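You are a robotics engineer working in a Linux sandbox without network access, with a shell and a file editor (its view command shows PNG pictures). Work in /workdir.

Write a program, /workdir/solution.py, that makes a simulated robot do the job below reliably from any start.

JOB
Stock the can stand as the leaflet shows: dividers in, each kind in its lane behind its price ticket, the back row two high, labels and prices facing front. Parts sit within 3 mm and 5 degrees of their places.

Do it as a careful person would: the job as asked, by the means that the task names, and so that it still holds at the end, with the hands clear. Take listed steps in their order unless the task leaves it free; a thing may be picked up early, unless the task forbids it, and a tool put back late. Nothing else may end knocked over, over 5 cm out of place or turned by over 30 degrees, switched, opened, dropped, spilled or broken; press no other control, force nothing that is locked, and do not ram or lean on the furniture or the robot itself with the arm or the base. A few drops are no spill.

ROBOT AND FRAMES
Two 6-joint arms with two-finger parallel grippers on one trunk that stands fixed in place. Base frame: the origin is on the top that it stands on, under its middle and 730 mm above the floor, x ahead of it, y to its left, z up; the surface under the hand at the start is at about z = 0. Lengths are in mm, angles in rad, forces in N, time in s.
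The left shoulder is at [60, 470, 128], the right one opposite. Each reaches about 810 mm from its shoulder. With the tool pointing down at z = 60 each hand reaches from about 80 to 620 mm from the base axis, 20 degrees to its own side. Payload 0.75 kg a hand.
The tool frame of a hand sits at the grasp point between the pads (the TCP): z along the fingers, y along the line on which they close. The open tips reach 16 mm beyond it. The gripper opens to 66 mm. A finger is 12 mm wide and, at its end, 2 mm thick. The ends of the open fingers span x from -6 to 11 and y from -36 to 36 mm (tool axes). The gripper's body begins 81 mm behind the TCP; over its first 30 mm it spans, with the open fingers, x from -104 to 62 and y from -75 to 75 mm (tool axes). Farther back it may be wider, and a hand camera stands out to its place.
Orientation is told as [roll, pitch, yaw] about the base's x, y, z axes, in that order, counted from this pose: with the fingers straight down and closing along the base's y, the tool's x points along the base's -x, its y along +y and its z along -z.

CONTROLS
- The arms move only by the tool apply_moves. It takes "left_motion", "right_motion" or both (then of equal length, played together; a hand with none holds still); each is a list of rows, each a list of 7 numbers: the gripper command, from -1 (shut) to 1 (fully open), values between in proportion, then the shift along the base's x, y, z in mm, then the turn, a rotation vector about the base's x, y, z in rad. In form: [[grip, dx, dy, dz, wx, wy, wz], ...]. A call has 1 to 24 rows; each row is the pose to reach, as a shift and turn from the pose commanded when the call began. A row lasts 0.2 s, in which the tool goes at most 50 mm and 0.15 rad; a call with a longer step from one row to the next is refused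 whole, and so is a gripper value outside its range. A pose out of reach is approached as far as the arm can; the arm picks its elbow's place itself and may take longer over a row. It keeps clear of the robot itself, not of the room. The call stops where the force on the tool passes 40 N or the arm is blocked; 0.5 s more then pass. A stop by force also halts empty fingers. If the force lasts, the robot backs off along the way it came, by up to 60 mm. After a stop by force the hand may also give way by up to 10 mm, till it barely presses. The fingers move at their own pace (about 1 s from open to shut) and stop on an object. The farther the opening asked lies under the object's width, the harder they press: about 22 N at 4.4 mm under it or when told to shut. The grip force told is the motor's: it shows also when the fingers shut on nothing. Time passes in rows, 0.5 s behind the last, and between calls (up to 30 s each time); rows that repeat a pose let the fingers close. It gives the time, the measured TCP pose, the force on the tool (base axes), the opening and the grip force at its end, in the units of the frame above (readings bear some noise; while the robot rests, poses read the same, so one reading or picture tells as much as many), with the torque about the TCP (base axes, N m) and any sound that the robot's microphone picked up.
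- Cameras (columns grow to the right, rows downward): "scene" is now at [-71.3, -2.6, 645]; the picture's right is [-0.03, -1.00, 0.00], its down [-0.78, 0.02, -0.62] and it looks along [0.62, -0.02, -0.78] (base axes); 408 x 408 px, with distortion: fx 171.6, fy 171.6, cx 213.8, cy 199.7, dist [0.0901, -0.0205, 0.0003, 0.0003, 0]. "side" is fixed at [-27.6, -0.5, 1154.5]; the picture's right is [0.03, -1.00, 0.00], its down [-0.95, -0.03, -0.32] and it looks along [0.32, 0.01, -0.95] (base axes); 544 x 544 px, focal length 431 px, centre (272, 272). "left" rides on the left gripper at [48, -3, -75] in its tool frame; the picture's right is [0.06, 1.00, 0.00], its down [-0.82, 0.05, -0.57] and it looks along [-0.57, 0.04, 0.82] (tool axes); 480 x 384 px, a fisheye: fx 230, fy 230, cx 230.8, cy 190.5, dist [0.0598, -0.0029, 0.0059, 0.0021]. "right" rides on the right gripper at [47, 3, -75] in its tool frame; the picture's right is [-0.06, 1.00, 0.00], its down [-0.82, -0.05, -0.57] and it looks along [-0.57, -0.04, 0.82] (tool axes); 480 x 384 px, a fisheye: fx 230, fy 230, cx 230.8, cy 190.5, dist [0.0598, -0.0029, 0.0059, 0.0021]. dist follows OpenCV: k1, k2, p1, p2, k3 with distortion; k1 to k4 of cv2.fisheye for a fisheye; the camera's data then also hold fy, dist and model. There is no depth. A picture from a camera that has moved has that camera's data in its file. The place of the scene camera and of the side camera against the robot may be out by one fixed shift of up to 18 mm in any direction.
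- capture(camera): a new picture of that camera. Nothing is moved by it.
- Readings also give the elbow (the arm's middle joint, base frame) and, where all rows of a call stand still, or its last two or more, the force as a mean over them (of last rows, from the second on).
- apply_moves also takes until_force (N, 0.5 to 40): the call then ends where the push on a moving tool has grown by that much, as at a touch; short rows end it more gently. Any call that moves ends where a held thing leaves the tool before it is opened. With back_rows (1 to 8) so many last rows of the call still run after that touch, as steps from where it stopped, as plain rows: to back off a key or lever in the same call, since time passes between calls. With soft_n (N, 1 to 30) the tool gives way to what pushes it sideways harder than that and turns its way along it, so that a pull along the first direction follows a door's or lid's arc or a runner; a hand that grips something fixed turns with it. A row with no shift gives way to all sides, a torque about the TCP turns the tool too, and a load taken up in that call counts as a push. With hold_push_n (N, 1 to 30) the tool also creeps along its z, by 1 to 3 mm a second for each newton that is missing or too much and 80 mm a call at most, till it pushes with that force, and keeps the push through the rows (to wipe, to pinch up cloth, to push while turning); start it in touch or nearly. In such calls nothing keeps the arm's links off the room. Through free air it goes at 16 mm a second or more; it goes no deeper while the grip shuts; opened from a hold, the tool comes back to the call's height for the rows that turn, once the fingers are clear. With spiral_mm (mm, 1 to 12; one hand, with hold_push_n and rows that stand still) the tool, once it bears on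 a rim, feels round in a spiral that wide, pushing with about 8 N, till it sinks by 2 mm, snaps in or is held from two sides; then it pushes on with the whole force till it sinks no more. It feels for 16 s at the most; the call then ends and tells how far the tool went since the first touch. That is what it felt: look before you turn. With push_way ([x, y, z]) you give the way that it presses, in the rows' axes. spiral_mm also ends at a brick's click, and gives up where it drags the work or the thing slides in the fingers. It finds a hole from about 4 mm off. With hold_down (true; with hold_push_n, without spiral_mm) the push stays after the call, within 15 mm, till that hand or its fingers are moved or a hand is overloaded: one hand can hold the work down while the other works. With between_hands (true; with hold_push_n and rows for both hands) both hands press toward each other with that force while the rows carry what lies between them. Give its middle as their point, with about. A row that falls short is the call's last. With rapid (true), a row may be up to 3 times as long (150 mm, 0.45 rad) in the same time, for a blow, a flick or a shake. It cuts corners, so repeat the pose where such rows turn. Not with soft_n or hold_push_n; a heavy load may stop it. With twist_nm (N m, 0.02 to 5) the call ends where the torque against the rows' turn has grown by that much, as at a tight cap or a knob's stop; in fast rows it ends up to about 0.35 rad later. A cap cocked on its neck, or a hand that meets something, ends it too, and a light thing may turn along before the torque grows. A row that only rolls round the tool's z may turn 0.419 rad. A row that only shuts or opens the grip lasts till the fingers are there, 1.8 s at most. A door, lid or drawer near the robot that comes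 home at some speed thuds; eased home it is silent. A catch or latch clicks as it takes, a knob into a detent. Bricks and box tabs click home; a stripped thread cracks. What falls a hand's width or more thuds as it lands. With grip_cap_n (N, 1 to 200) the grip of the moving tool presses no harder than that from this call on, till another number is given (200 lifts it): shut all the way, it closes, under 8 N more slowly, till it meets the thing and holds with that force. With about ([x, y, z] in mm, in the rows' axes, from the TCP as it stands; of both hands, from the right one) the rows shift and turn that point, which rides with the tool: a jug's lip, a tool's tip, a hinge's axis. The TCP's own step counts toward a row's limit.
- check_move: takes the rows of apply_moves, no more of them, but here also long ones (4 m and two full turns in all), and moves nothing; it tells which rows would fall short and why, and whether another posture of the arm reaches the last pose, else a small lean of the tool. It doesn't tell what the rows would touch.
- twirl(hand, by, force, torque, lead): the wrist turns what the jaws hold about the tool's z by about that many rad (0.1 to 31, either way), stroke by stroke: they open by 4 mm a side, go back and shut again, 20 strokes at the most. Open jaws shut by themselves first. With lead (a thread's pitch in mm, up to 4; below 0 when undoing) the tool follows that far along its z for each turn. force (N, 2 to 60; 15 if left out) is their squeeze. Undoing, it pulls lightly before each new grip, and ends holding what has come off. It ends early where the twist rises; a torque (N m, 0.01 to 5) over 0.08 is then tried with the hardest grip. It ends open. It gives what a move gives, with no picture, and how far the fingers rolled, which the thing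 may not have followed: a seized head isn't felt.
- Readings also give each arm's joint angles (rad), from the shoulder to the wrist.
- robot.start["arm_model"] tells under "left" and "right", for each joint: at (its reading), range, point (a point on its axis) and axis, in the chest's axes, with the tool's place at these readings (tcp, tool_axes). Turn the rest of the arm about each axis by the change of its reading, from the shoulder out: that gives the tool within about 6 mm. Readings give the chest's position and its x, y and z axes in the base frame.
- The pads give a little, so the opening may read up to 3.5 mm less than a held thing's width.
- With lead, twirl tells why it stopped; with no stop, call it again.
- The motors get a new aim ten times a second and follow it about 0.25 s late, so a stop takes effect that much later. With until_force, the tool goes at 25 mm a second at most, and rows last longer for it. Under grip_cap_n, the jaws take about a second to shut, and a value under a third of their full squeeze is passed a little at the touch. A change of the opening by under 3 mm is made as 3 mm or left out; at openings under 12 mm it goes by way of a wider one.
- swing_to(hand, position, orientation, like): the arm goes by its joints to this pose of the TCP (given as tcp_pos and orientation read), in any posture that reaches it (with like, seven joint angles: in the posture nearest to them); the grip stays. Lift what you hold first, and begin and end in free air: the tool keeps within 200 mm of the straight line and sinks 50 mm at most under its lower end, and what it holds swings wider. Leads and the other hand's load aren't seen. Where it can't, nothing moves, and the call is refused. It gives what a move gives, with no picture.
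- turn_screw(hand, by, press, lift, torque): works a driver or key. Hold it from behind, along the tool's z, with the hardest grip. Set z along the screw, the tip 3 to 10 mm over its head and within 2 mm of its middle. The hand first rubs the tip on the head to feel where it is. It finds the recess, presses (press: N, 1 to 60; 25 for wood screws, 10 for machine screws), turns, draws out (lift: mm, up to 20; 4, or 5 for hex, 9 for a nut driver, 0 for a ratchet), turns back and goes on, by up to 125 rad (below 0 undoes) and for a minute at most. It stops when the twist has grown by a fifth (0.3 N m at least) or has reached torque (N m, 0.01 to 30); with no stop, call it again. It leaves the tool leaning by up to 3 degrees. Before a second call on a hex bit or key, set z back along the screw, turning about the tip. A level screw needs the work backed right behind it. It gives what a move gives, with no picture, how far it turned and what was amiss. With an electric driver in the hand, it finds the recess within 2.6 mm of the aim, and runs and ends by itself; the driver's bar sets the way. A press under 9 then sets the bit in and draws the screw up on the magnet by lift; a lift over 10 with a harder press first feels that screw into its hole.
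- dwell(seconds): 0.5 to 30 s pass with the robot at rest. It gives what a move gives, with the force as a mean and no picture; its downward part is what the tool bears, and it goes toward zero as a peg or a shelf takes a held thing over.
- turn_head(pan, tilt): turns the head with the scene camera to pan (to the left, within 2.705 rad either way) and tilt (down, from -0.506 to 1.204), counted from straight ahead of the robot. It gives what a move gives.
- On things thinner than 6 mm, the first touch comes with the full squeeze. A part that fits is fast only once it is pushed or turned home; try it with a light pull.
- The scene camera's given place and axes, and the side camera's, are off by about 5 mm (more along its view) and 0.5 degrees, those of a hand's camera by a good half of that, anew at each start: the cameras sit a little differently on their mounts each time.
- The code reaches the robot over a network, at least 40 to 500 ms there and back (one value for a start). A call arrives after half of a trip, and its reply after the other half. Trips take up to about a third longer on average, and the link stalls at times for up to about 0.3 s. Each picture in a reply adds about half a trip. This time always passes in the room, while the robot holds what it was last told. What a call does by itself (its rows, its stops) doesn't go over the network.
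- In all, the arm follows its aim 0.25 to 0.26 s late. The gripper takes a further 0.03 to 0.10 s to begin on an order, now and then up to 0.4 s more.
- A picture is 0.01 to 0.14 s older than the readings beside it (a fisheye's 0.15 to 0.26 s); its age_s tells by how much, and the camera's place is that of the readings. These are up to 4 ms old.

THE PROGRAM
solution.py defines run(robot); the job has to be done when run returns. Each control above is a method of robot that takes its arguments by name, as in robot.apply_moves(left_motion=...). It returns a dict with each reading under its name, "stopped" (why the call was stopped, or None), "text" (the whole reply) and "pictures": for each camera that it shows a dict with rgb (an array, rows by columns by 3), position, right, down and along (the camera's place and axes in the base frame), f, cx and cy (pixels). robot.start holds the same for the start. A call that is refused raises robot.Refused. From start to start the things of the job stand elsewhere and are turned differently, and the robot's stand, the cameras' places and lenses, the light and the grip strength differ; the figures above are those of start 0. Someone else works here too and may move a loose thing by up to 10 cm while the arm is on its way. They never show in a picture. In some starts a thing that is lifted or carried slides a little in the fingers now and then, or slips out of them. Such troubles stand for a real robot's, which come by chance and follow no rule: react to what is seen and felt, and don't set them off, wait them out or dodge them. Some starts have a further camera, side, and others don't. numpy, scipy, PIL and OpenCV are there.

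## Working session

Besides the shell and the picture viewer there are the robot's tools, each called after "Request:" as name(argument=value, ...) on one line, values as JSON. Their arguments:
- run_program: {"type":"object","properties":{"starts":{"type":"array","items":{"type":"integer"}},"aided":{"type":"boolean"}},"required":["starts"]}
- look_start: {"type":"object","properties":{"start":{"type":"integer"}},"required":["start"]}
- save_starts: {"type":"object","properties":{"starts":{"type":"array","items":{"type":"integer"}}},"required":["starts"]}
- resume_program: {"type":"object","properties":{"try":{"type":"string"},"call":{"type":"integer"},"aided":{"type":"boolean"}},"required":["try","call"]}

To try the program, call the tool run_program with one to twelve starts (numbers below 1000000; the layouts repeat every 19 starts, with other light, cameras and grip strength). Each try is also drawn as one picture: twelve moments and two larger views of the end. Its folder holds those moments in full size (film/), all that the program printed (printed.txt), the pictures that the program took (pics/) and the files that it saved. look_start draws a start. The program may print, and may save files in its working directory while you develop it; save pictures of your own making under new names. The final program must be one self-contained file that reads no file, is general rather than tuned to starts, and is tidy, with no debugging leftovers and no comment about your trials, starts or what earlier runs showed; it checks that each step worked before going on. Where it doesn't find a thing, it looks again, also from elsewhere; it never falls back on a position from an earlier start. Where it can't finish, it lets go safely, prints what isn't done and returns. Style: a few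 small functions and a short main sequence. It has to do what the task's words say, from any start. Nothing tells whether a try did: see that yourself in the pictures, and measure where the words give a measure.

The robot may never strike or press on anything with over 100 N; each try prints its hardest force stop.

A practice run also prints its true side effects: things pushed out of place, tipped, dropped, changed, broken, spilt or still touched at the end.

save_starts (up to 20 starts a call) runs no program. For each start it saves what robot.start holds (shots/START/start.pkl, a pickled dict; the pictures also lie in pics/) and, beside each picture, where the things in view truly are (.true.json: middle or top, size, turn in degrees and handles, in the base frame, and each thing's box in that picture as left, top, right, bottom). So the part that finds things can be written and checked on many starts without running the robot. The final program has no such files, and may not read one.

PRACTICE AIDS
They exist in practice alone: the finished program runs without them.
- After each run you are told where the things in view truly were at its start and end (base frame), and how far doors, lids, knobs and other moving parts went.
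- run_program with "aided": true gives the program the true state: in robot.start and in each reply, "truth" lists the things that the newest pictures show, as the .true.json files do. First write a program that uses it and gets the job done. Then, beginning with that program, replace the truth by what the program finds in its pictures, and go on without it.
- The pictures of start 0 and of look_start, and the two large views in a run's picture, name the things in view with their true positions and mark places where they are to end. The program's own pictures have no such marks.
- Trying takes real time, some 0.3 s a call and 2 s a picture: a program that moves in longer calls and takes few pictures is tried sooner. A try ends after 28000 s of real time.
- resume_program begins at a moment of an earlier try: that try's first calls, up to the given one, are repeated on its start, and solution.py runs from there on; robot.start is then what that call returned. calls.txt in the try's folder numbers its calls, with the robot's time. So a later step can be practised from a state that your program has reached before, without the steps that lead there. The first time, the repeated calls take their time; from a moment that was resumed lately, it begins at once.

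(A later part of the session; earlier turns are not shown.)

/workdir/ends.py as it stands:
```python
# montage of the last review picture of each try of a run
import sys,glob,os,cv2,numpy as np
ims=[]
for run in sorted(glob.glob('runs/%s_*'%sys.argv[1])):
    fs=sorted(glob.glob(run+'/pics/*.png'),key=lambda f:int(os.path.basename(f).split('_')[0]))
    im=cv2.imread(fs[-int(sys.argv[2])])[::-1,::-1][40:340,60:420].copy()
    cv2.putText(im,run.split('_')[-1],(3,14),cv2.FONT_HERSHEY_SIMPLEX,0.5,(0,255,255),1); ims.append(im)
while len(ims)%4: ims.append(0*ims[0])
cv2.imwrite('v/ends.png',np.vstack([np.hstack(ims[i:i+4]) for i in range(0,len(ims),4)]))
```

View /workdir/v/a.png

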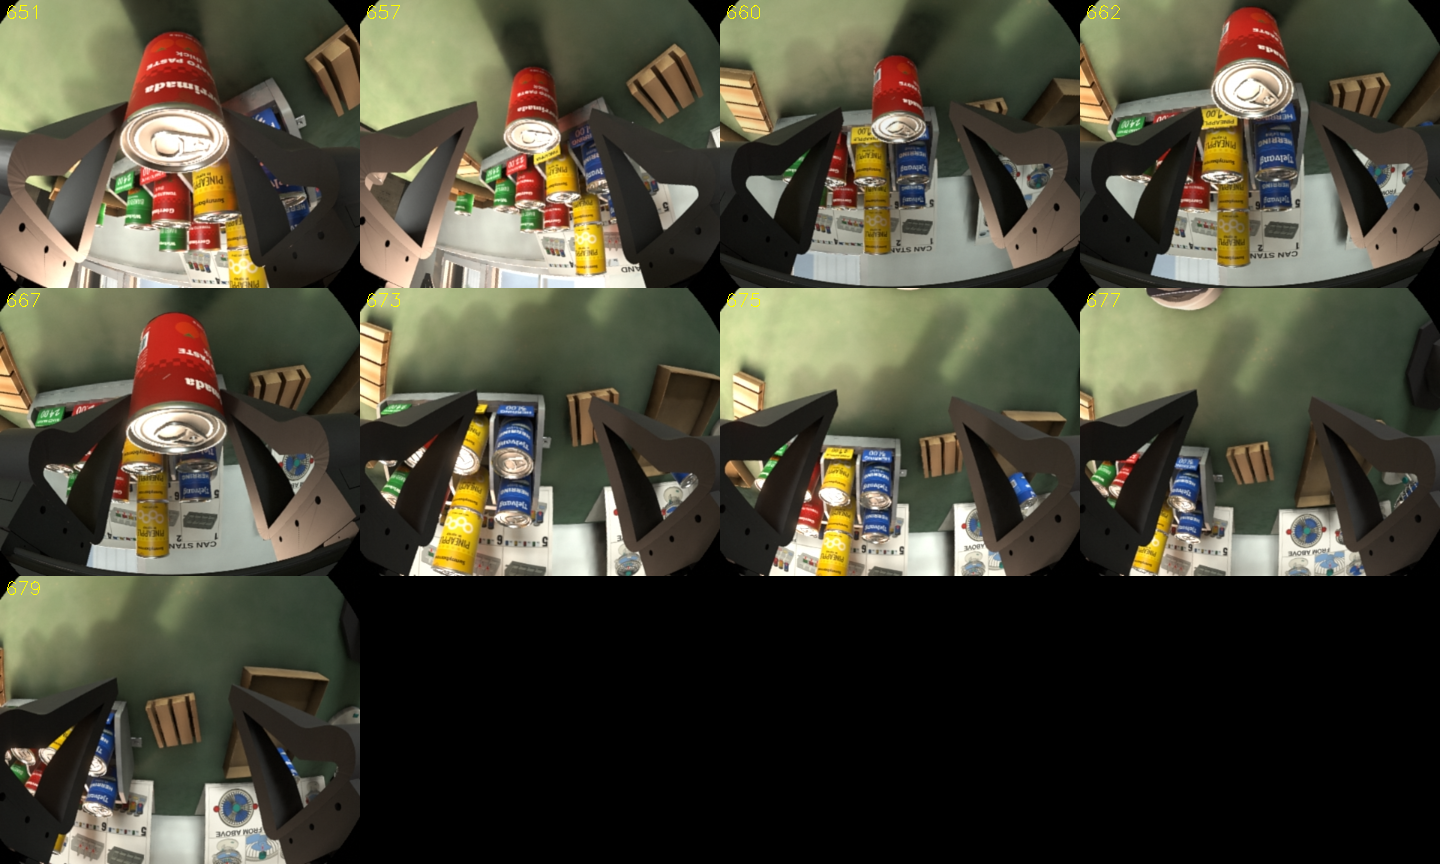

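Request:
run_program(starts=[91,92,93,94,95,96,98,99,100,101])

```text
start 91: the program ran to its end; ended at 1363 s after 717 calls; force stops 0; side effects: none; picture: runs/037_start91/film.png
truly, at the start (base frame, mm): divider middle [308.0, 251.0, 52.0], turned -77.0 degrees; divider middle [315.0, 224.0, 52.0], turned -77.0 degrees; divider middle [321.0, 197.0, 52.0], turned -77.0 degrees; blue price ticket middle [390.0, -248.0, 27.0], turned -86.0 degrees; yellow price ticket middle [311.0, -254.0, 27.0], turned -86.0 degrees; red price ticket middle [430.0, -245.0, 27.0], turned -86.0 degrees; green price ticket middle [351.0, -251.0, 27.0], turned -86.0 degrees; herring can middle [249.0, 423.0, 48.0], turned -49.0 degrees; pineapple can middle [244.0, -446.0, 48.0], turned -50.0 degrees; tomato paste can middle [342.0, 351.0, 48.0], turned -81.0 degrees; baked beans can middle [327.0, -437.0, 48.0], turned -107.0 degrees; herring can middle [424.0, 361.0, 48.0], turned -132.0 degrees; pineapple can middle [400.0, -345.0, 48.0], turned -97.0 degrees; tomato paste can middle [331.0, 433.0, 48.0], turned -93.0 degrees; baked beans can middle [409.0, -427.0, 48.0], turned -134.0 degrees; herring can middle [414.0, 443.0, 48.0], turned -133.0 degrees
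truly, at the end (base frame, mm): divider middle [388.0, -30.0, 53.0], turned -90.0 degrees; divider middle [388.0, 38.0, 53.0], turned -90.0 degrees; divider middle [388.0, -97.0, 53.0], turned -90.0 degrees; blue price ticket middle [307.0, 72.0, 34.0], turned -90.0 degrees; yellow price ticket middle [306.0, 3.0, 34.0], turned -90.0 degrees; red price ticket middle [306.0, -64.0, 34.0], turned -90.0 degrees; green price ticket middle [306.0, -133.0, 34.0], turned -90.0 degrees; herring can middle [347.0, 73.0, 62.0], turned -90.0 degrees; pineapple can middle [427.0, 4.0, 97.0], turned -89.0 degrees; tomato paste can middle [347.0, -63.0, 62.0], turned -91.0 degrees; baked beans can middle [347.0, -132.0, 62.0], turned -91.0 degrees; herring can middle [428.0, 72.0, 97.0], turned -90.0 degrees; pineapple can middle [348.0, 4.0, 62.0], turned -90.0 degrees; tomato paste can middle [427.0, -63.0, 181.0], turned -90.0 degrees; baked beans can middle [426.0, -132.0, 97.0], turned -91.0 degrees; herring can middle [429.0, 71.0, 181.0], turned -90.0 degrees

start 92: the program ran to its end; ended at 1561 s after 764 calls; force stops 0; side effects: none; picture: runs/037_start92/film.png
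truly, at the start (base frame, mm): divider middle [322.0, 181.0, 52.0], turned -83.0 degrees; divider middle [325.0, 153.0, 52.0], turned -83.0 degrees; divider middle [329.0, 125.0, 52.0], turned -83.0 degrees; blue price ticket middle [306.0, -321.0, 27.0], turned -114.0 degrees; yellow price ticket middle [233.0, -288.0, 27.0], turned -114.0 degrees; red price ticket middle [343.0, -338.0, 27.0], turned -114.0 degrees; green price ticket middle [270.0, -305.0, 27.0], turned -114.0 degrees; herring can middle [260.0, 375.0, 48.0], turned -57.0 degrees; pineapple can middle [264.0, -536.0, 48.0], turned -49.0 degrees; tomato paste can middle [341.0, 290.0, 48.0], turned -89.0 degrees; baked beans can middle [346.0, -525.0, 48.0], turned -106.0 degrees; herring can middle [424.0, 289.0, 48.0], turned -140.0 degrees; pineapple can middle [418.0, -432.0, 48.0], turned -95.0 degrees; tomato paste can middle [343.0, 373.0, 48.0], turned -101.0 degrees; baked beans can middle [428.0, -514.0, 48.0], turned -133.0 degrees; herring can middle [425.0, 372.0, 48.0], turned -140.0 degrees
truly, at the end (base frame, mm): divider middle [388.0, -80.0, 53.0], turned -90.0 degrees; divider middle [388.0, -148.0, 53.0], turned -90.0 degrees; divider middle [388.0, -12.0, 53.0], turned -90.0 degrees; blue price ticket middle [307.0, 21.0, 34.0], turned -90.0 degrees; yellow price ticket middle [307.0, -46.0, 34.0], turned -90.0 degrees; red price ticket middle [305.0, -115.0, 34.0], turned -90.0 degrees; green price ticket middle [307.0, -181.0, 34.0], turned -90.0 degrees; herring can middle [347.0, 22.0, 62.0], turned -91.0 degrees; pineapple can middle [347.0, -47.0, 62.0], turned -89.0 degrees; tomato paste can middle [348.0, -115.0, 62.0], turned -90.0 degrees; baked beans can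 middle [347.0, -182.0, 62.0], turned -91.0 degrees; herring can middle [427.0, 22.0, 97.0], turned -89.0 degrees; pineapple can middle [427.0, -46.0, 97.0], turned -90.0 degrees; tomato paste can middle [427.0, -115.0, 181.0], turned -90.0 degrees; baked beans can middle [426.0, -182.0, 97.0], turned -90.0 degrees; herring can middle [428.0, 22.0, 181.0], turned -90.0 degrees
the red can is not in the right hand

start 93: the program ran to its end; ended at 1366 s after 663 calls; force stops 0; side effects: none; picture: runs/037_start93/film.png
truly, at the start (base frame, mm): divider middle [400.0, 226.0, 52.0], turned -100.0 degrees; divider middle [395.0, 198.0, 52.0], turned -100.0 degrees; divider middle [390.0, 170.0, 52.0], turned -100.0 degrees; blue price ticket middle [254.0, -232.0, 27.0], turned -55.0 degrees; yellow price ticket middle [189.0, -278.0, 27.0], turned -55.0 degrees; red price ticket middle [287.0, -209.0, 27.0], turned -55.0 degrees; green price ticket middle [222.0, -255.0, 27.0], turned -55.0 degrees; herring can middle [296.0, 443.0, 48.0], turned -68.0 degrees; pineapple can middle [308.0, -479.0, 48.0], turned -58.0 degrees; tomato paste can middle [361.0, 345.0, 48.0], turned -100.0 degrees; baked beans can middle [391.0, -481.0, 48.0], turned -115.0 degrees; herring can middle [442.0, 328.0, 48.0], turned -151.0 degrees; pineapple can middle [476.0, -400.0, 48.0], turned -104.0 degrees; tomato paste can middle [377.0, 426.0, 48.0], turned -112.0 degrees; baked beans can middle [474.0, -483.0, 48.0], turned -141.0 degrees; herring can middle [459.0, 409.0, 48.0], turned -151.0 degrees
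truly, at the end (base frame, mm): divider middle [388.0, -97.0, 53.0], turned -90.0 degrees; divider middle [388.0, 38.0, 53.0], turned -90.0 degrees; divider middle [388.0, -30.0, 53.0], turned -90.0 degrees; blue price ticket middle [306.0, 71.0, 34.0], turned -90.0 degrees; yellow price ticket middle [306.0, 4.0, 34.0], turned -90.0 degrees; red price ticket middle [306.0, -63.0, 34.0], turned -90.0 degrees; green price ticket middle [307.0, -132.0, 34.0], turned -90.0 degrees; herring can middle [427.0, 73.0, 181.0], turned -90.0 degrees; pineapple can middle [427.0, 3.0, 97.0], turned -89.0 degrees; tomato paste can middle [347.0, -64.0, 62.0], turned -90.0 degrees; baked beans can middle [427.0, -132.0, 181.0], turned -90.0 degrees; herring can middle [426.0, 73.0, 97.0], turned -90.0 degrees; pineapple can middle [346.0, 3.0, 62.0], turned -90.0 degrees; tomato paste can middle [427.0, -65.0, 181.0], turned -90.0 degrees; baked beans can middle [347.0, -133.0, 62.0], turned -91.0 degrees; herring can middle [346.0, 72.0, 62.0], turned -92.0 degrees

start 94: the program ran to its end; ended at 1552 s after 793 calls; force stops 0; side effects: none; picture: runs/037_start94/film.png
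truly, at the start (base frame, mm): divider middle [393.0, 224.0, 52.0], turned -107.0 degrees; divider middle [385.0, 197.0, 52.0], turned -107.0 degrees; divider middle [377.0, 171.0, 52.0], turned -107.0 degrees; blue price ticket middle [325.0, -261.0, 27.0], turned -96.0 degrees; yellow price ticket middle [245.0, -252.0, 27.0], turned -96.0 degrees; red price ticket middle [364.0, -265.0, 27.0], turned -96.0 degrees; green price ticket middle [285.0, -257.0, 27.0], turned -96.0 degrees; herring can middle [207.0, 436.0, 48.0], turned -66.0 degrees; pineapple can middle [236.0, -466.0, 48.0], turned -59.0 degrees; tomato paste can middle [275.0, 340.0, 48.0], turned -98.0 degrees; baked beans can middle [319.0, -470.0, 48.0], turned -116.0 degrees; herring can middle [357.0, 325.0, 48.0], turned -149.0 degrees; pineapple can middle [406.0, -390.0, 48.0], turned -106.0 degrees; tomato paste can middle [289.0, 422.0, 48.0], turned -110.0 degrees; baked beans can middle [402.0, -473.0, 48.0], turned -143.0 degrees; herring can middle [371.0, 407.0, 48.0], turned -150.0 degrees
truly, at the end (base frame, mm): divider middle [388.0, 38.0, 53.0], turned -90.0 degrees; divider middle [388.0, -98.0, 53.0], turned -90.0 degrees; divider middle [388.0, -30.0, 53.0], turned -90.0 degrees; blue price ticket middle [305.0, 71.0, 34.0], turned -90.0 degrees; yellow price ticket middle [306.0, 3.0, 34.0], turned -90.0 degrees; red price ticket middle [306.0, -65.0, 34.0], turned -90.0 degrees; green price ticket middle [306.0, -131.0, 34.0], turned -90.0 degrees; herring can middle [427.0, 72.0, 181.0], turned -90.0 degrees; pineapple can middle [426.0, 4.0, 97.0], turned -90.0 degrees; tomato paste can middle [347.0, -64.0, 62.0], turned -89.0 degrees; baked beans can middle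 [426.0, -132.0, 181.0], turned -90.0 degrees; herring can middle [428.0, 72.0, 97.0], turned -89.0 degrees; pineapple can middle [347.0, 4.0, 62.0], turned -90.0 degrees; tomato paste can middle [428.0, -64.0, 181.0], turned -90.0 degrees; baked beans can middle [347.0, -132.0, 62.0], turned -91.0 degrees; herring can middle [347.0, 73.0, 62.0], turned -90.0 degrees

start 95: the program ran to its end; ended at 1243 s after 628 calls; force stops 0; side effects: none; picture: runs/037_start95/film.png
truly, at the start (base frame, mm): divider middle [401.0, 224.0, 52.0], turned -102.0 degrees; divider middle [396.0, 197.0, 52.0], turned -102.0 degrees; divider middle [390.0, 169.0, 52.0], turned -102.0 degrees; blue price ticket middle [357.0, -237.0, 27.0], turned -107.0 degrees; yellow price ticket middle [280.0, -214.0, 27.0], turned -107.0 degrees; red price ticket middle [395.0, -248.0, 27.0], turned -107.0 degrees; green price ticket middle [318.0, -225.0, 27.0], turned -107.0 degrees; herring can middle [222.0, 390.0, 48.0], turned -57.0 degrees; pineapple can middle [353.0, -453.0, 48.0], turned -62.0 degrees; tomato paste can middle [304.0, 306.0, 48.0], turned -89.0 degrees; baked beans can middle [435.0, -462.0, 48.0], turned -120.0 degrees; herring can middle [387.0, 305.0, 48.0], turned -140.0 degrees; pineapple can middle [527.0, -389.0, 48.0], turned -109.0 degrees; tomato paste can middle [305.0, 389.0, 48.0], turned -101.0 degrees; baked beans can middle [518.0, -471.0, 48.0], turned -146.0 degrees; herring can middle [388.0, 388.0, 48.0], turned -140.0 degrees
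truly, at the end (base frame, mm): divider middle [388.0, -30.0, 53.0], turned -90.0 degrees; divider middle [388.0, 38.0, 53.0], turned -90.0 degrees; divider middle [388.0, -98.0, 53.0], turned -90.0 degrees; blue price ticket middle [306.0, 71.0, 34.0], turned -90.0 degrees; yellow price ticket middle [307.0, 3.0, 34.0], turned -90.0 degrees; red price ticket middle [306.0, -65.0, 34.0], turned -90.0 degrees; green price ticket middle [307.0, -132.0, 34.0], turned -90.0 degrees; herring can middle [427.0, 71.0, 181.0], turned -90.0 degrees; pineapple can middle [427.0, 4.0, 97.0], turned -90.0 degrees; tomato paste can middle [347.0, -64.0, 62.0], turned -90.0 degrees; baked beans can middle [347.0, -132.0, 62.0], turned -91.0 degrees; herring can middle [427.0, 72.0, 97.0], turned -90.0 degrees; pineapple can middle [347.0, 4.0, 62.0], turned -90.0 degrees; tomato paste can middle [427.0, -64.0, 181.0], turned -89.0 degrees; baked beans can middle [427.0, -132.0, 97.0], turned -90.0 degrees; herring can middle [347.0, 72.0, 62.0], turned -90.0 degrees

start 96: the program ran to its end; ended at 1625 s after 857 calls; force stops 0; side effects: none; picture: runs/037_start96/film.png
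truly, at the start (base frame, mm): divider middle [371.0, 228.0, 52.0], turned -79.0 degrees; divider middle [377.0, 201.0, 52.0], turned -79.0 degrees; divider middle [382.0, 173.0, 52.0], turned -79.0 degrees; blue price ticket middle [284.0, -231.0, 27.0], turned -102.0 degrees; yellow price ticket middle [206.0, -214.0, 27.0], turned -102.0 degrees; red price ticket middle [323.0, -239.0, 27.0], turned -102.0 degrees; green price ticket middle [245.0, -223.0, 27.0], turned -102.0 degrees; herring can middle [249.0, 425.0, 48.0], turned -63.0 degrees; pineapple can middle [241.0, -489.0, 48.0], turned -50.0 degrees; tomato paste can middle [322.0, 333.0, 48.0], turned -95.0 degrees; baked beans can middle [323.0, -480.0, 48.0], turned -107.0 degrees; herring can middle [405.0, 324.0, 48.0], turned -145.0 degrees; pineapple can middle [396.0, -388.0, 48.0], turned -96.0 degrees; tomato paste can middle [331.0, 415.0, 48.0], turned -106.0 degrees; baked beans can middle [406.0, -470.0, 48.0], turned -133.0 degrees; herring can middle [414.0, 406.0, 48.0], turned -146.0 degrees
truly, at the end (base frame, mm): divider middle [388.0, -98.0, 53.0], turned -90.0 degrees; divider middle [388.0, -30.0, 53.0], turned -90.0 degrees; divider middle [388.0, 38.0, 53.0], turned -90.0 degrees; blue price ticket middle [306.0, 71.0, 34.0], turned -91.0 degrees; yellow price ticket middle [306.0, 3.0, 34.0], turned -90.0 degrees; red price ticket middle [305.0, -64.0, 34.0], turned -90.0 degrees; green price ticket middle [306.0, -133.0, 34.0], turned -90.0 degrees; herring can middle [347.0, 72.0, 62.0], turned -90.0 degrees; pineapple can middle [427.0, 3.0, 97.0], turned -90.0 degrees; tomato paste can middle [347.0, -63.0, 62.0], turned -90.0 degrees; baked beans can middle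 [347.0, -132.0, 62.0], turned -91.0 degrees; herring can middle [427.0, 73.0, 97.0], turned -90.0 degrees; pineapple can middle [347.0, 4.0, 62.0], turned -90.0 degrees; tomato paste can middle [427.0, -64.0, 181.0], turned -91.0 degrees; baked beans can middle [427.0, -132.0, 97.0], turned -91.0 degrees; herring can middle [427.0, 73.0, 181.0], turned -90.0 degrees
the white divider is not in the left hand
the white divider is not in the left hand
the white divider is not in the right hand

start 98: the program ran to its end; ended at 1446 s after 682 calls; force stops 0; side effects: none; picture: runs/037_start98/film.png
truly, at the start (base frame, mm): divider middle [305.0, 256.0, 52.0], turned -93.0 degrees; divider middle [304.0, 228.0, 52.0], turned -93.0 degrees; divider middle [302.0, 200.0, 52.0], turned -93.0 degrees; blue price ticket middle [284.0, -237.0, 27.0], turned -100.0 degrees; yellow price ticket middle [205.0, -223.0, 27.0], turned -100.0 degrees; red price ticket middle [323.0, -244.0, 27.0], turned -100.0 degrees; green price ticket middle [244.0, -230.0, 27.0], turned -100.0 degrees; herring can middle [233.0, 440.0, 48.0], turned -65.0 degrees; pineapple can middle [213.0, -428.0, 48.0], turned -60.0 degrees; tomato paste can middle [304.0, 346.0, 48.0], turned -97.0 degrees; baked beans can middle [296.0, -434.0, 48.0], turned -117.0 degrees; herring can middle [386.0, 334.0, 48.0], turned -147.0 degrees; pineapple can middle [384.0, -357.0, 48.0], turned -107.0 degrees; tomato paste can middle [316.0, 428.0, 48.0], turned -108.0 degrees; baked beans can middle [379.0, -440.0, 48.0], turned -144.0 degrees; herring can middle [398.0, 416.0, 48.0], turned -148.0 degrees
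truly, at the end (base frame, mm): divider middle [338.0, -98.0, 53.0], turned -90.0 degrees; divider middle [338.0, 38.0, 53.0], turned -90.0 degrees; divider middle [338.0, -30.0, 53.0], turned -90.0 degrees; blue price ticket middle [256.0, 71.0, 34.0], turned -90.0 degrees; yellow price ticket middle [256.0, 4.0, 34.0], turned -90.0 degrees; red price ticket middle [256.0, -64.0, 34.0], turned -90.0 degrees; green price ticket middle [256.0, -133.0, 34.0], turned -90.0 degrees; herring can middle [378.0, 72.0, 181.0], turned -91.0 degrees; pineapple can middle [377.0, 4.0, 181.0], turned -90.0 degrees; tomato paste can middle [377.0, -63.0, 97.0], turned -91.0 degrees; baked beans can middle [378.0, -133.0, 181.0], turned -90.0 degrees; herring can middle [378.0, 72.0, 97.0], turned -90.0 degrees; pineapple can middle [376.0, 3.0, 97.0], turned -89.0 degrees; tomato paste can middle [377.0, -62.0, 181.0], turned -90.0 degrees; baked beans can middle [298.0, -133.0, 62.0], turned -90.0 degrees; herring can middle [297.0, 72.0, 62.0], turned -90.0 degrees

start 99: the program ran to its end; ended at 1543 s after 771 calls; force stops 0; side effects: none; picture: runs/037_start99/film.png
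truly, at the start (base frame, mm): divider middle [396.0, 179.0, 52.0], turned -95.0 degrees; divider middle [393.0, 151.0, 52.0], turned -95.0 degrees; divider middle [391.0, 123.0, 52.0], turned -95.0 degrees; blue price ticket middle [284.0, -292.0, 27.0], turned -93.0 degrees; yellow price ticket middle [204.0, -288.0, 27.0], turned -93.0 degrees; red price ticket middle [324.0, -294.0, 27.0], turned -93.0 degrees; green price ticket middle [244.0, -290.0, 27.0], turned -93.0 degrees; herring can middle [243.0, 390.0, 48.0], turned -73.0 degrees; pineapple can middle [421.0, -495.0, 48.0], turned -59.0 degrees; tomato paste can middle [299.0, 287.0, 48.0], turned -105.0 degrees; baked beans can middle [504.0, -500.0, 48.0], turned -117.0 degrees; herring can middle [378.0, 264.0, 48.0], turned -156.0 degrees; pineapple can middle [592.0, -421.0, 48.0], turned -106.0 degrees; tomato paste can middle [322.0, 367.0, 48.0], turned -117.0 degrees; baked beans can middle [587.0, -504.0, 48.0], turned -143.0 degrees; herring can middle [402.0, 343.0, 48.0], turned -156.0 degrees
truly, at the end (base frame, mm): divider middle [388.0, -80.0, 53.0], turned -90.0 degrees; divider middle [388.0, -12.0, 53.0], turned -90.0 degrees; divider middle [388.0, -148.0, 53.0], turned -90.0 degrees; blue price ticket middle [306.0, 23.0, 34.0], turned -90.0 degrees; yellow price ticket middle [307.0, -46.0, 34.0], turned -90.0 degrees; red price ticket middle [307.0, -115.0, 34.0], turned -90.0 degrees; green price ticket middle [307.0, -182.0, 34.0], turned -90.0 degrees; herring can middle [427.0, 22.0, 181.0], turned -90.0 degrees; pineapple can middle [348.0, -46.0, 62.0], turned -89.0 degrees; tomato paste can middle [347.0, -114.0, 62.0], turned -91.0 degrees; baked beans can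 middle [427.0, -182.0, 97.0], turned -90.0 degrees; herring can middle [427.0, 22.0, 97.0], turned -90.0 degrees; pineapple can middle [428.0, -45.0, 97.0], turned -89.0 degrees; tomato paste can middle [428.0, -114.0, 181.0], turned -91.0 degrees; baked beans can middle [347.0, -182.0, 62.0], turned -91.0 degrees; herring can middle [348.0, 22.0, 62.0], turned -90.0 degrees

start 100: the program ran to its end; ended at 1306 s after 708 calls; force stops 0; side effects: none; picture: runs/037_start100/film.png
truly, at the start (base frame, mm): divider middle [447.0, 181.0, 52.0], turned -101.0 degrees; divider middle [442.0, 154.0, 52.0], turned -101.0 degrees; divider middle [436.0, 126.0, 52.0], turned -101.0 degrees; blue price ticket middle [306.0, -287.0, 27.0], turned -95.0 degrees; yellow price ticket middle [226.0, -281.0, 27.0], turned -95.0 degrees; red price ticket middle [345.0, -290.0, 27.0], turned -95.0 degrees; green price ticket middle [266.0, -284.0, 27.0], turned -95.0 degrees; herring can middle [283.0, 371.0, 48.0], turned -64.0 degrees; pineapple can middle [279.0, -508.0, 48.0], turned -65.0 degrees; tomato paste can middle [354.0, 277.0, 48.0], turned -96.0 degrees; baked beans can middle [361.0, -520.0, 48.0], turned -122.0 degrees; herring can middle [436.0, 266.0, 48.0], turned -147.0 degrees; pineapple can middle [455.0, -451.0, 48.0], turned -112.0 degrees; tomato paste can middle [365.0, 359.0, 48.0], turned -108.0 degrees; baked beans can middle [443.0, -533.0, 48.0], turned -149.0 degrees; herring can middle [447.0, 348.0, 48.0], turned -147.0 degrees
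truly, at the end (base frame, mm): divider middle [388.0, -148.0, 53.0], turned -90.0 degrees; divider middle [388.0, -80.0, 53.0], turned -90.0 degrees; divider middle [388.0, -12.0, 53.0], turned -90.0 degrees; blue price ticket middle [307.0, 21.0, 34.0], turned -90.0 degrees; yellow price ticket middle [305.0, -45.0, 34.0], turned -90.0 degrees; red price ticket middle [307.0, -114.0, 34.0], turned -90.0 degrees; green price ticket middle [307.0, -183.0, 34.0], turned -90.0 degrees; herring can middle [348.0, 21.0, 62.0], turned -90.0 degrees; pineapple can middle [428.0, -46.0, 181.0], turned -89.0 degrees; tomato paste can middle [348.0, -113.0, 62.0], turned -89.0 degrees; baked beans can middle [348.0, -181.0, 62.0], turned -91.0 degrees; herring can middle [427.0, 21.0, 97.0], turned -90.0 degrees; pineapple can middle [428.0, -46.0, 97.0], turned -89.0 degrees; tomato paste can middle [428.0, -113.0, 181.0], turned -91.0 degrees; baked beans can middle [428.0, -182.0, 97.0], turned -90.0 degrees; herring can middle [428.0, 21.0, 181.0], turned -91.0 degrees

start 101: the program ran to its end; ended at 1573 s after 731 calls; force stops 0; side effects: none; picture: runs/037_start101/film.png
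truly, at the start (base frame, mm): divider middle [460.0, 189.0, 52.0], turned -79.0 degrees; divider middle [465.0, 161.0, 52.0], turned -79.0 degrees; divider middle [471.0, 134.0, 52.0], turned -79.0 degrees; blue price ticket middle [406.0, -311.0, 27.0], turned -91.0 degrees; yellow price ticket middle [326.0, -310.0, 27.0], turned -91.0 degrees; red price ticket middle [446.0, -312.0, 27.0], turned -91.0 degrees; green price ticket middle [366.0, -311.0, 27.0], turned -91.0 degrees; herring can middle [281.0, 360.0, 48.0], turned -58.0 degrees; pineapple can middle [397.0, -531.0, 48.0], turned -49.0 degrees; tomato paste can middle [362.0, 275.0, 48.0], turned -90.0 degrees; baked beans can middle [479.0, -520.0, 48.0], turned -106.0 degrees; herring can middle [445.0, 273.0, 48.0], turned -140.0 degrees; pineapple can middle [551.0, -427.0, 48.0], turned -96.0 degrees; tomato paste can middle [364.0, 358.0, 48.0], turned -101.0 degrees; baked beans can middle [562.0, -510.0, 48.0], turned -133.0 degrees; herring can middle [447.0, 356.0, 48.0], turned -141.0 degrees
truly, at the end (base frame, mm): divider middle [388.0, -80.0, 53.0], turned -90.0 degrees; divider middle [388.0, -12.0, 53.0], turned -90.0 degrees; divider middle [388.0, -148.0, 53.0], turned -90.0 degrees; blue price ticket middle [306.0, 22.0, 34.0], turned -90.0 degrees; yellow price ticket middle [306.0, -47.0, 34.0], turned -90.0 degrees; red price ticket middle [306.0, -113.0, 34.0], turned -90.0 degrees; green price ticket middle [306.0, -182.0, 34.0], turned -90.0 degrees; herring can middle [427.0, 23.0, 97.0], turned -90.0 degrees; pineapple can middle [348.0, -47.0, 62.0], turned -89.0 degrees; tomato paste can middle [348.0, -113.0, 62.0], turned -90.0 degrees; baked beans can middle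 [348.0, -182.0, 62.0], turned -91.0 degrees; herring can middle [347.0, 23.0, 62.0], turned -90.0 degrees; pineapple can middle [427.0, -47.0, 97.0], turned -90.0 degrees; tomato paste can middle [427.0, -114.0, 181.0], turned -91.0 degrees; baked beans can middle [427.0, -181.0, 97.0], turned -91.0 degrees; herring can middle [428.0, 23.0, 181.0], turned -90.0 degrees
```

```bash
cd /workdir && python3 ends.py 037 1 && cp v/ends.png v/ends1.png && python3 ends.py 037 2 && cmp solution.py final_036.py && cmp solution.py runs/037_start101/solution.py && echo "solution.py is the tested file"; grep -c "is not in the .* hand" runs/036_*/printed.txt runs/037_*/printed.txt | grep -v ":0"; grep -n "#" solution.py | grep -v "# ----"
```

```text
solution.py is the tested file
runs/036_start81/printed.txt:3
runs/036_start84/printed.txt:2
runs/036_start86/printed.txt:3
runs/036_start87/printed.txt:1
runs/036_start88/printed.txt:1
runs/037_start92/printed.txt:1
runs/037_start96/printed.txt:3
688:# Each label once around the can in steps of 3 degrees, its front in the middle:
689:# the brightness of its three bands (brand, name, picture), then their paleness.
1339:SEEMS_FARTHER = 0.5  # mm by which the fit overrates the distance of a can that is seen from its side
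```

View /workdir/v/ends1.png

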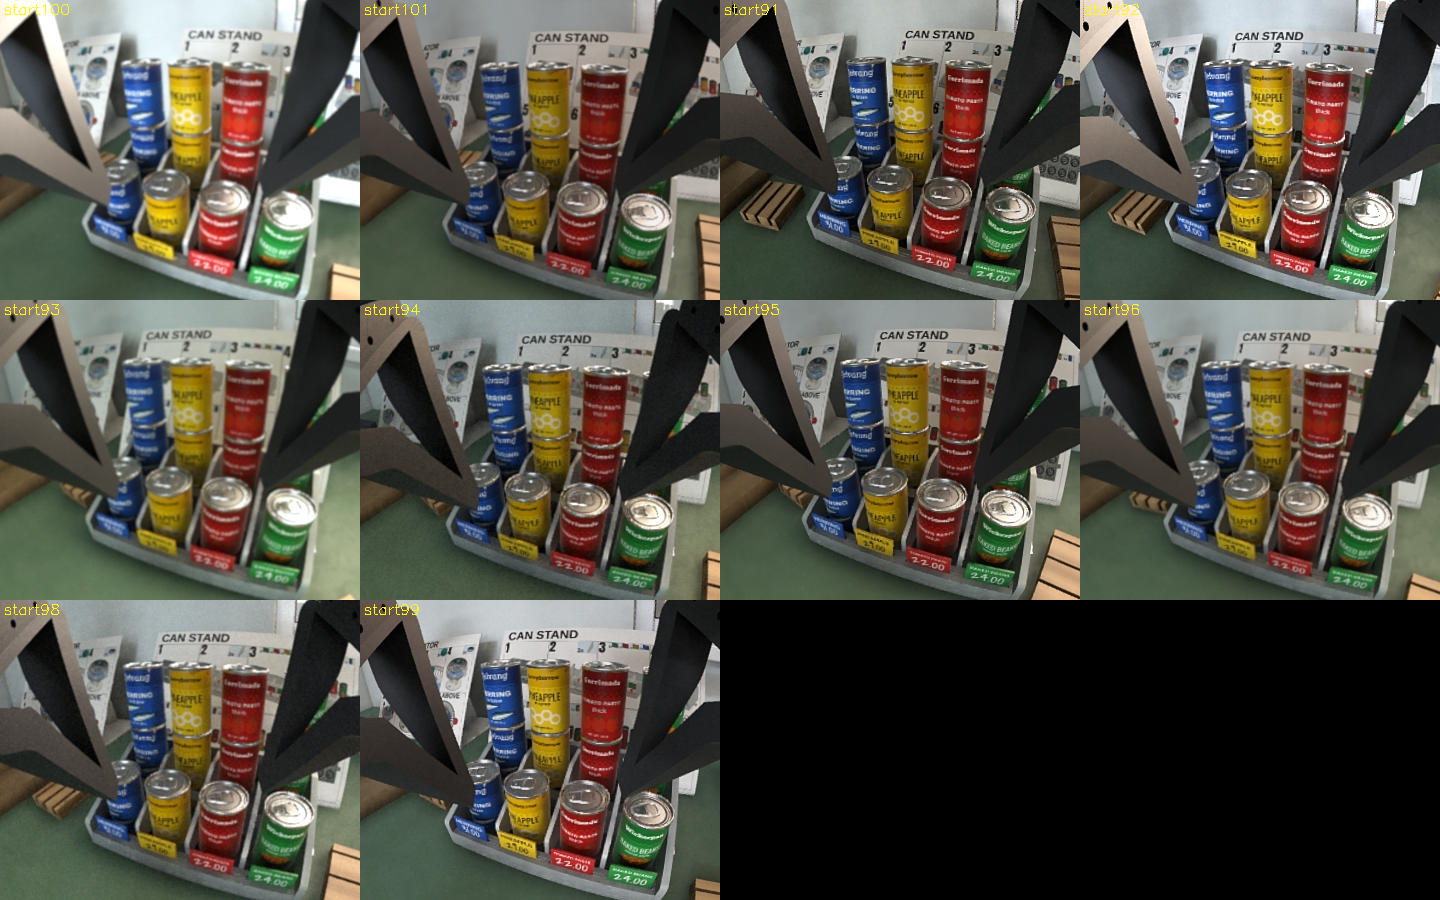

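View /workdir/v/ends.png

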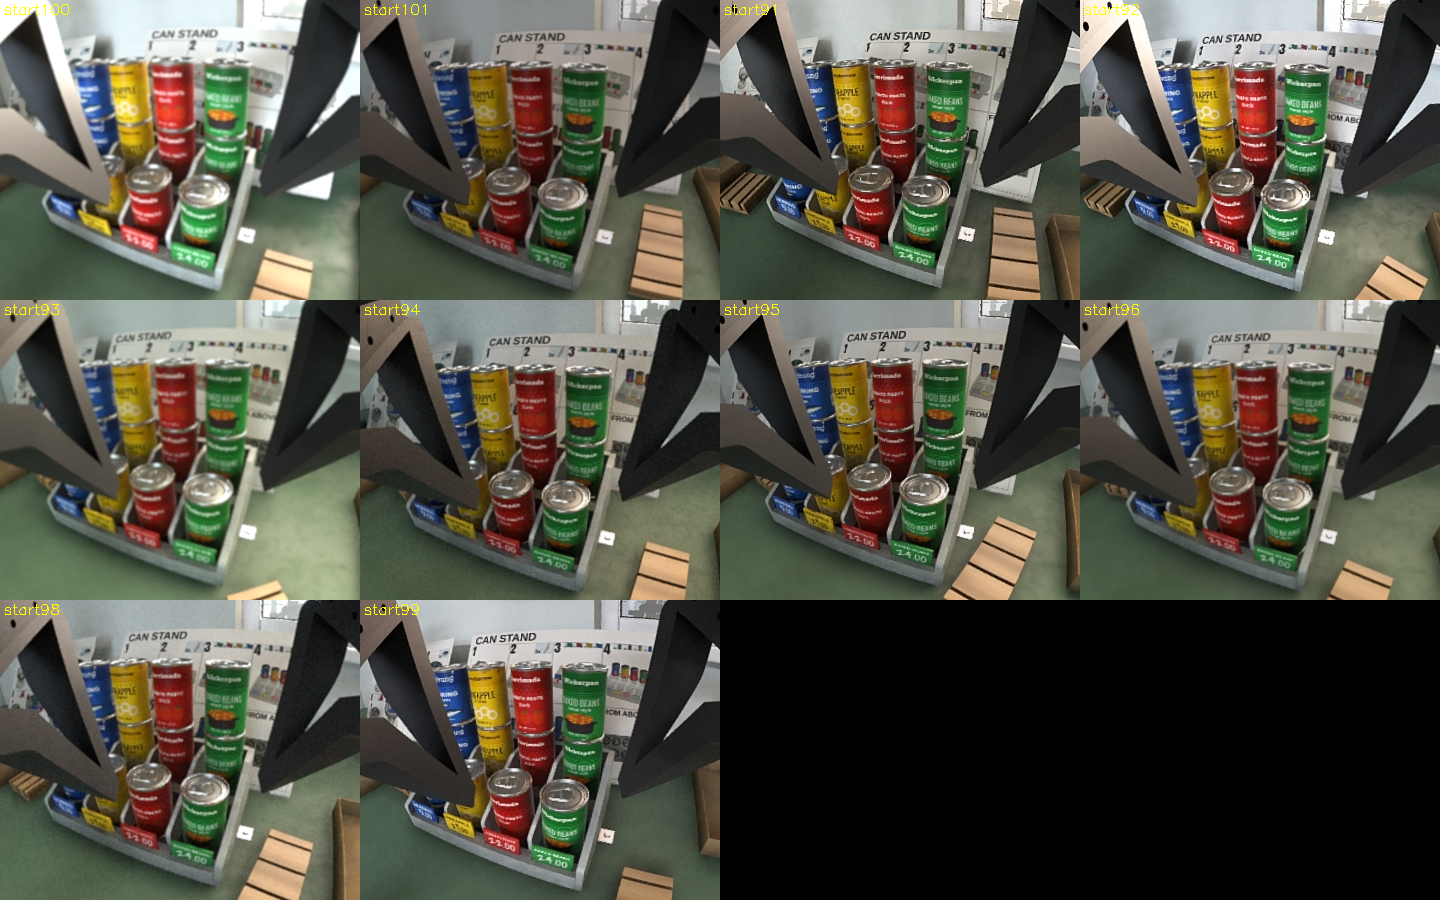

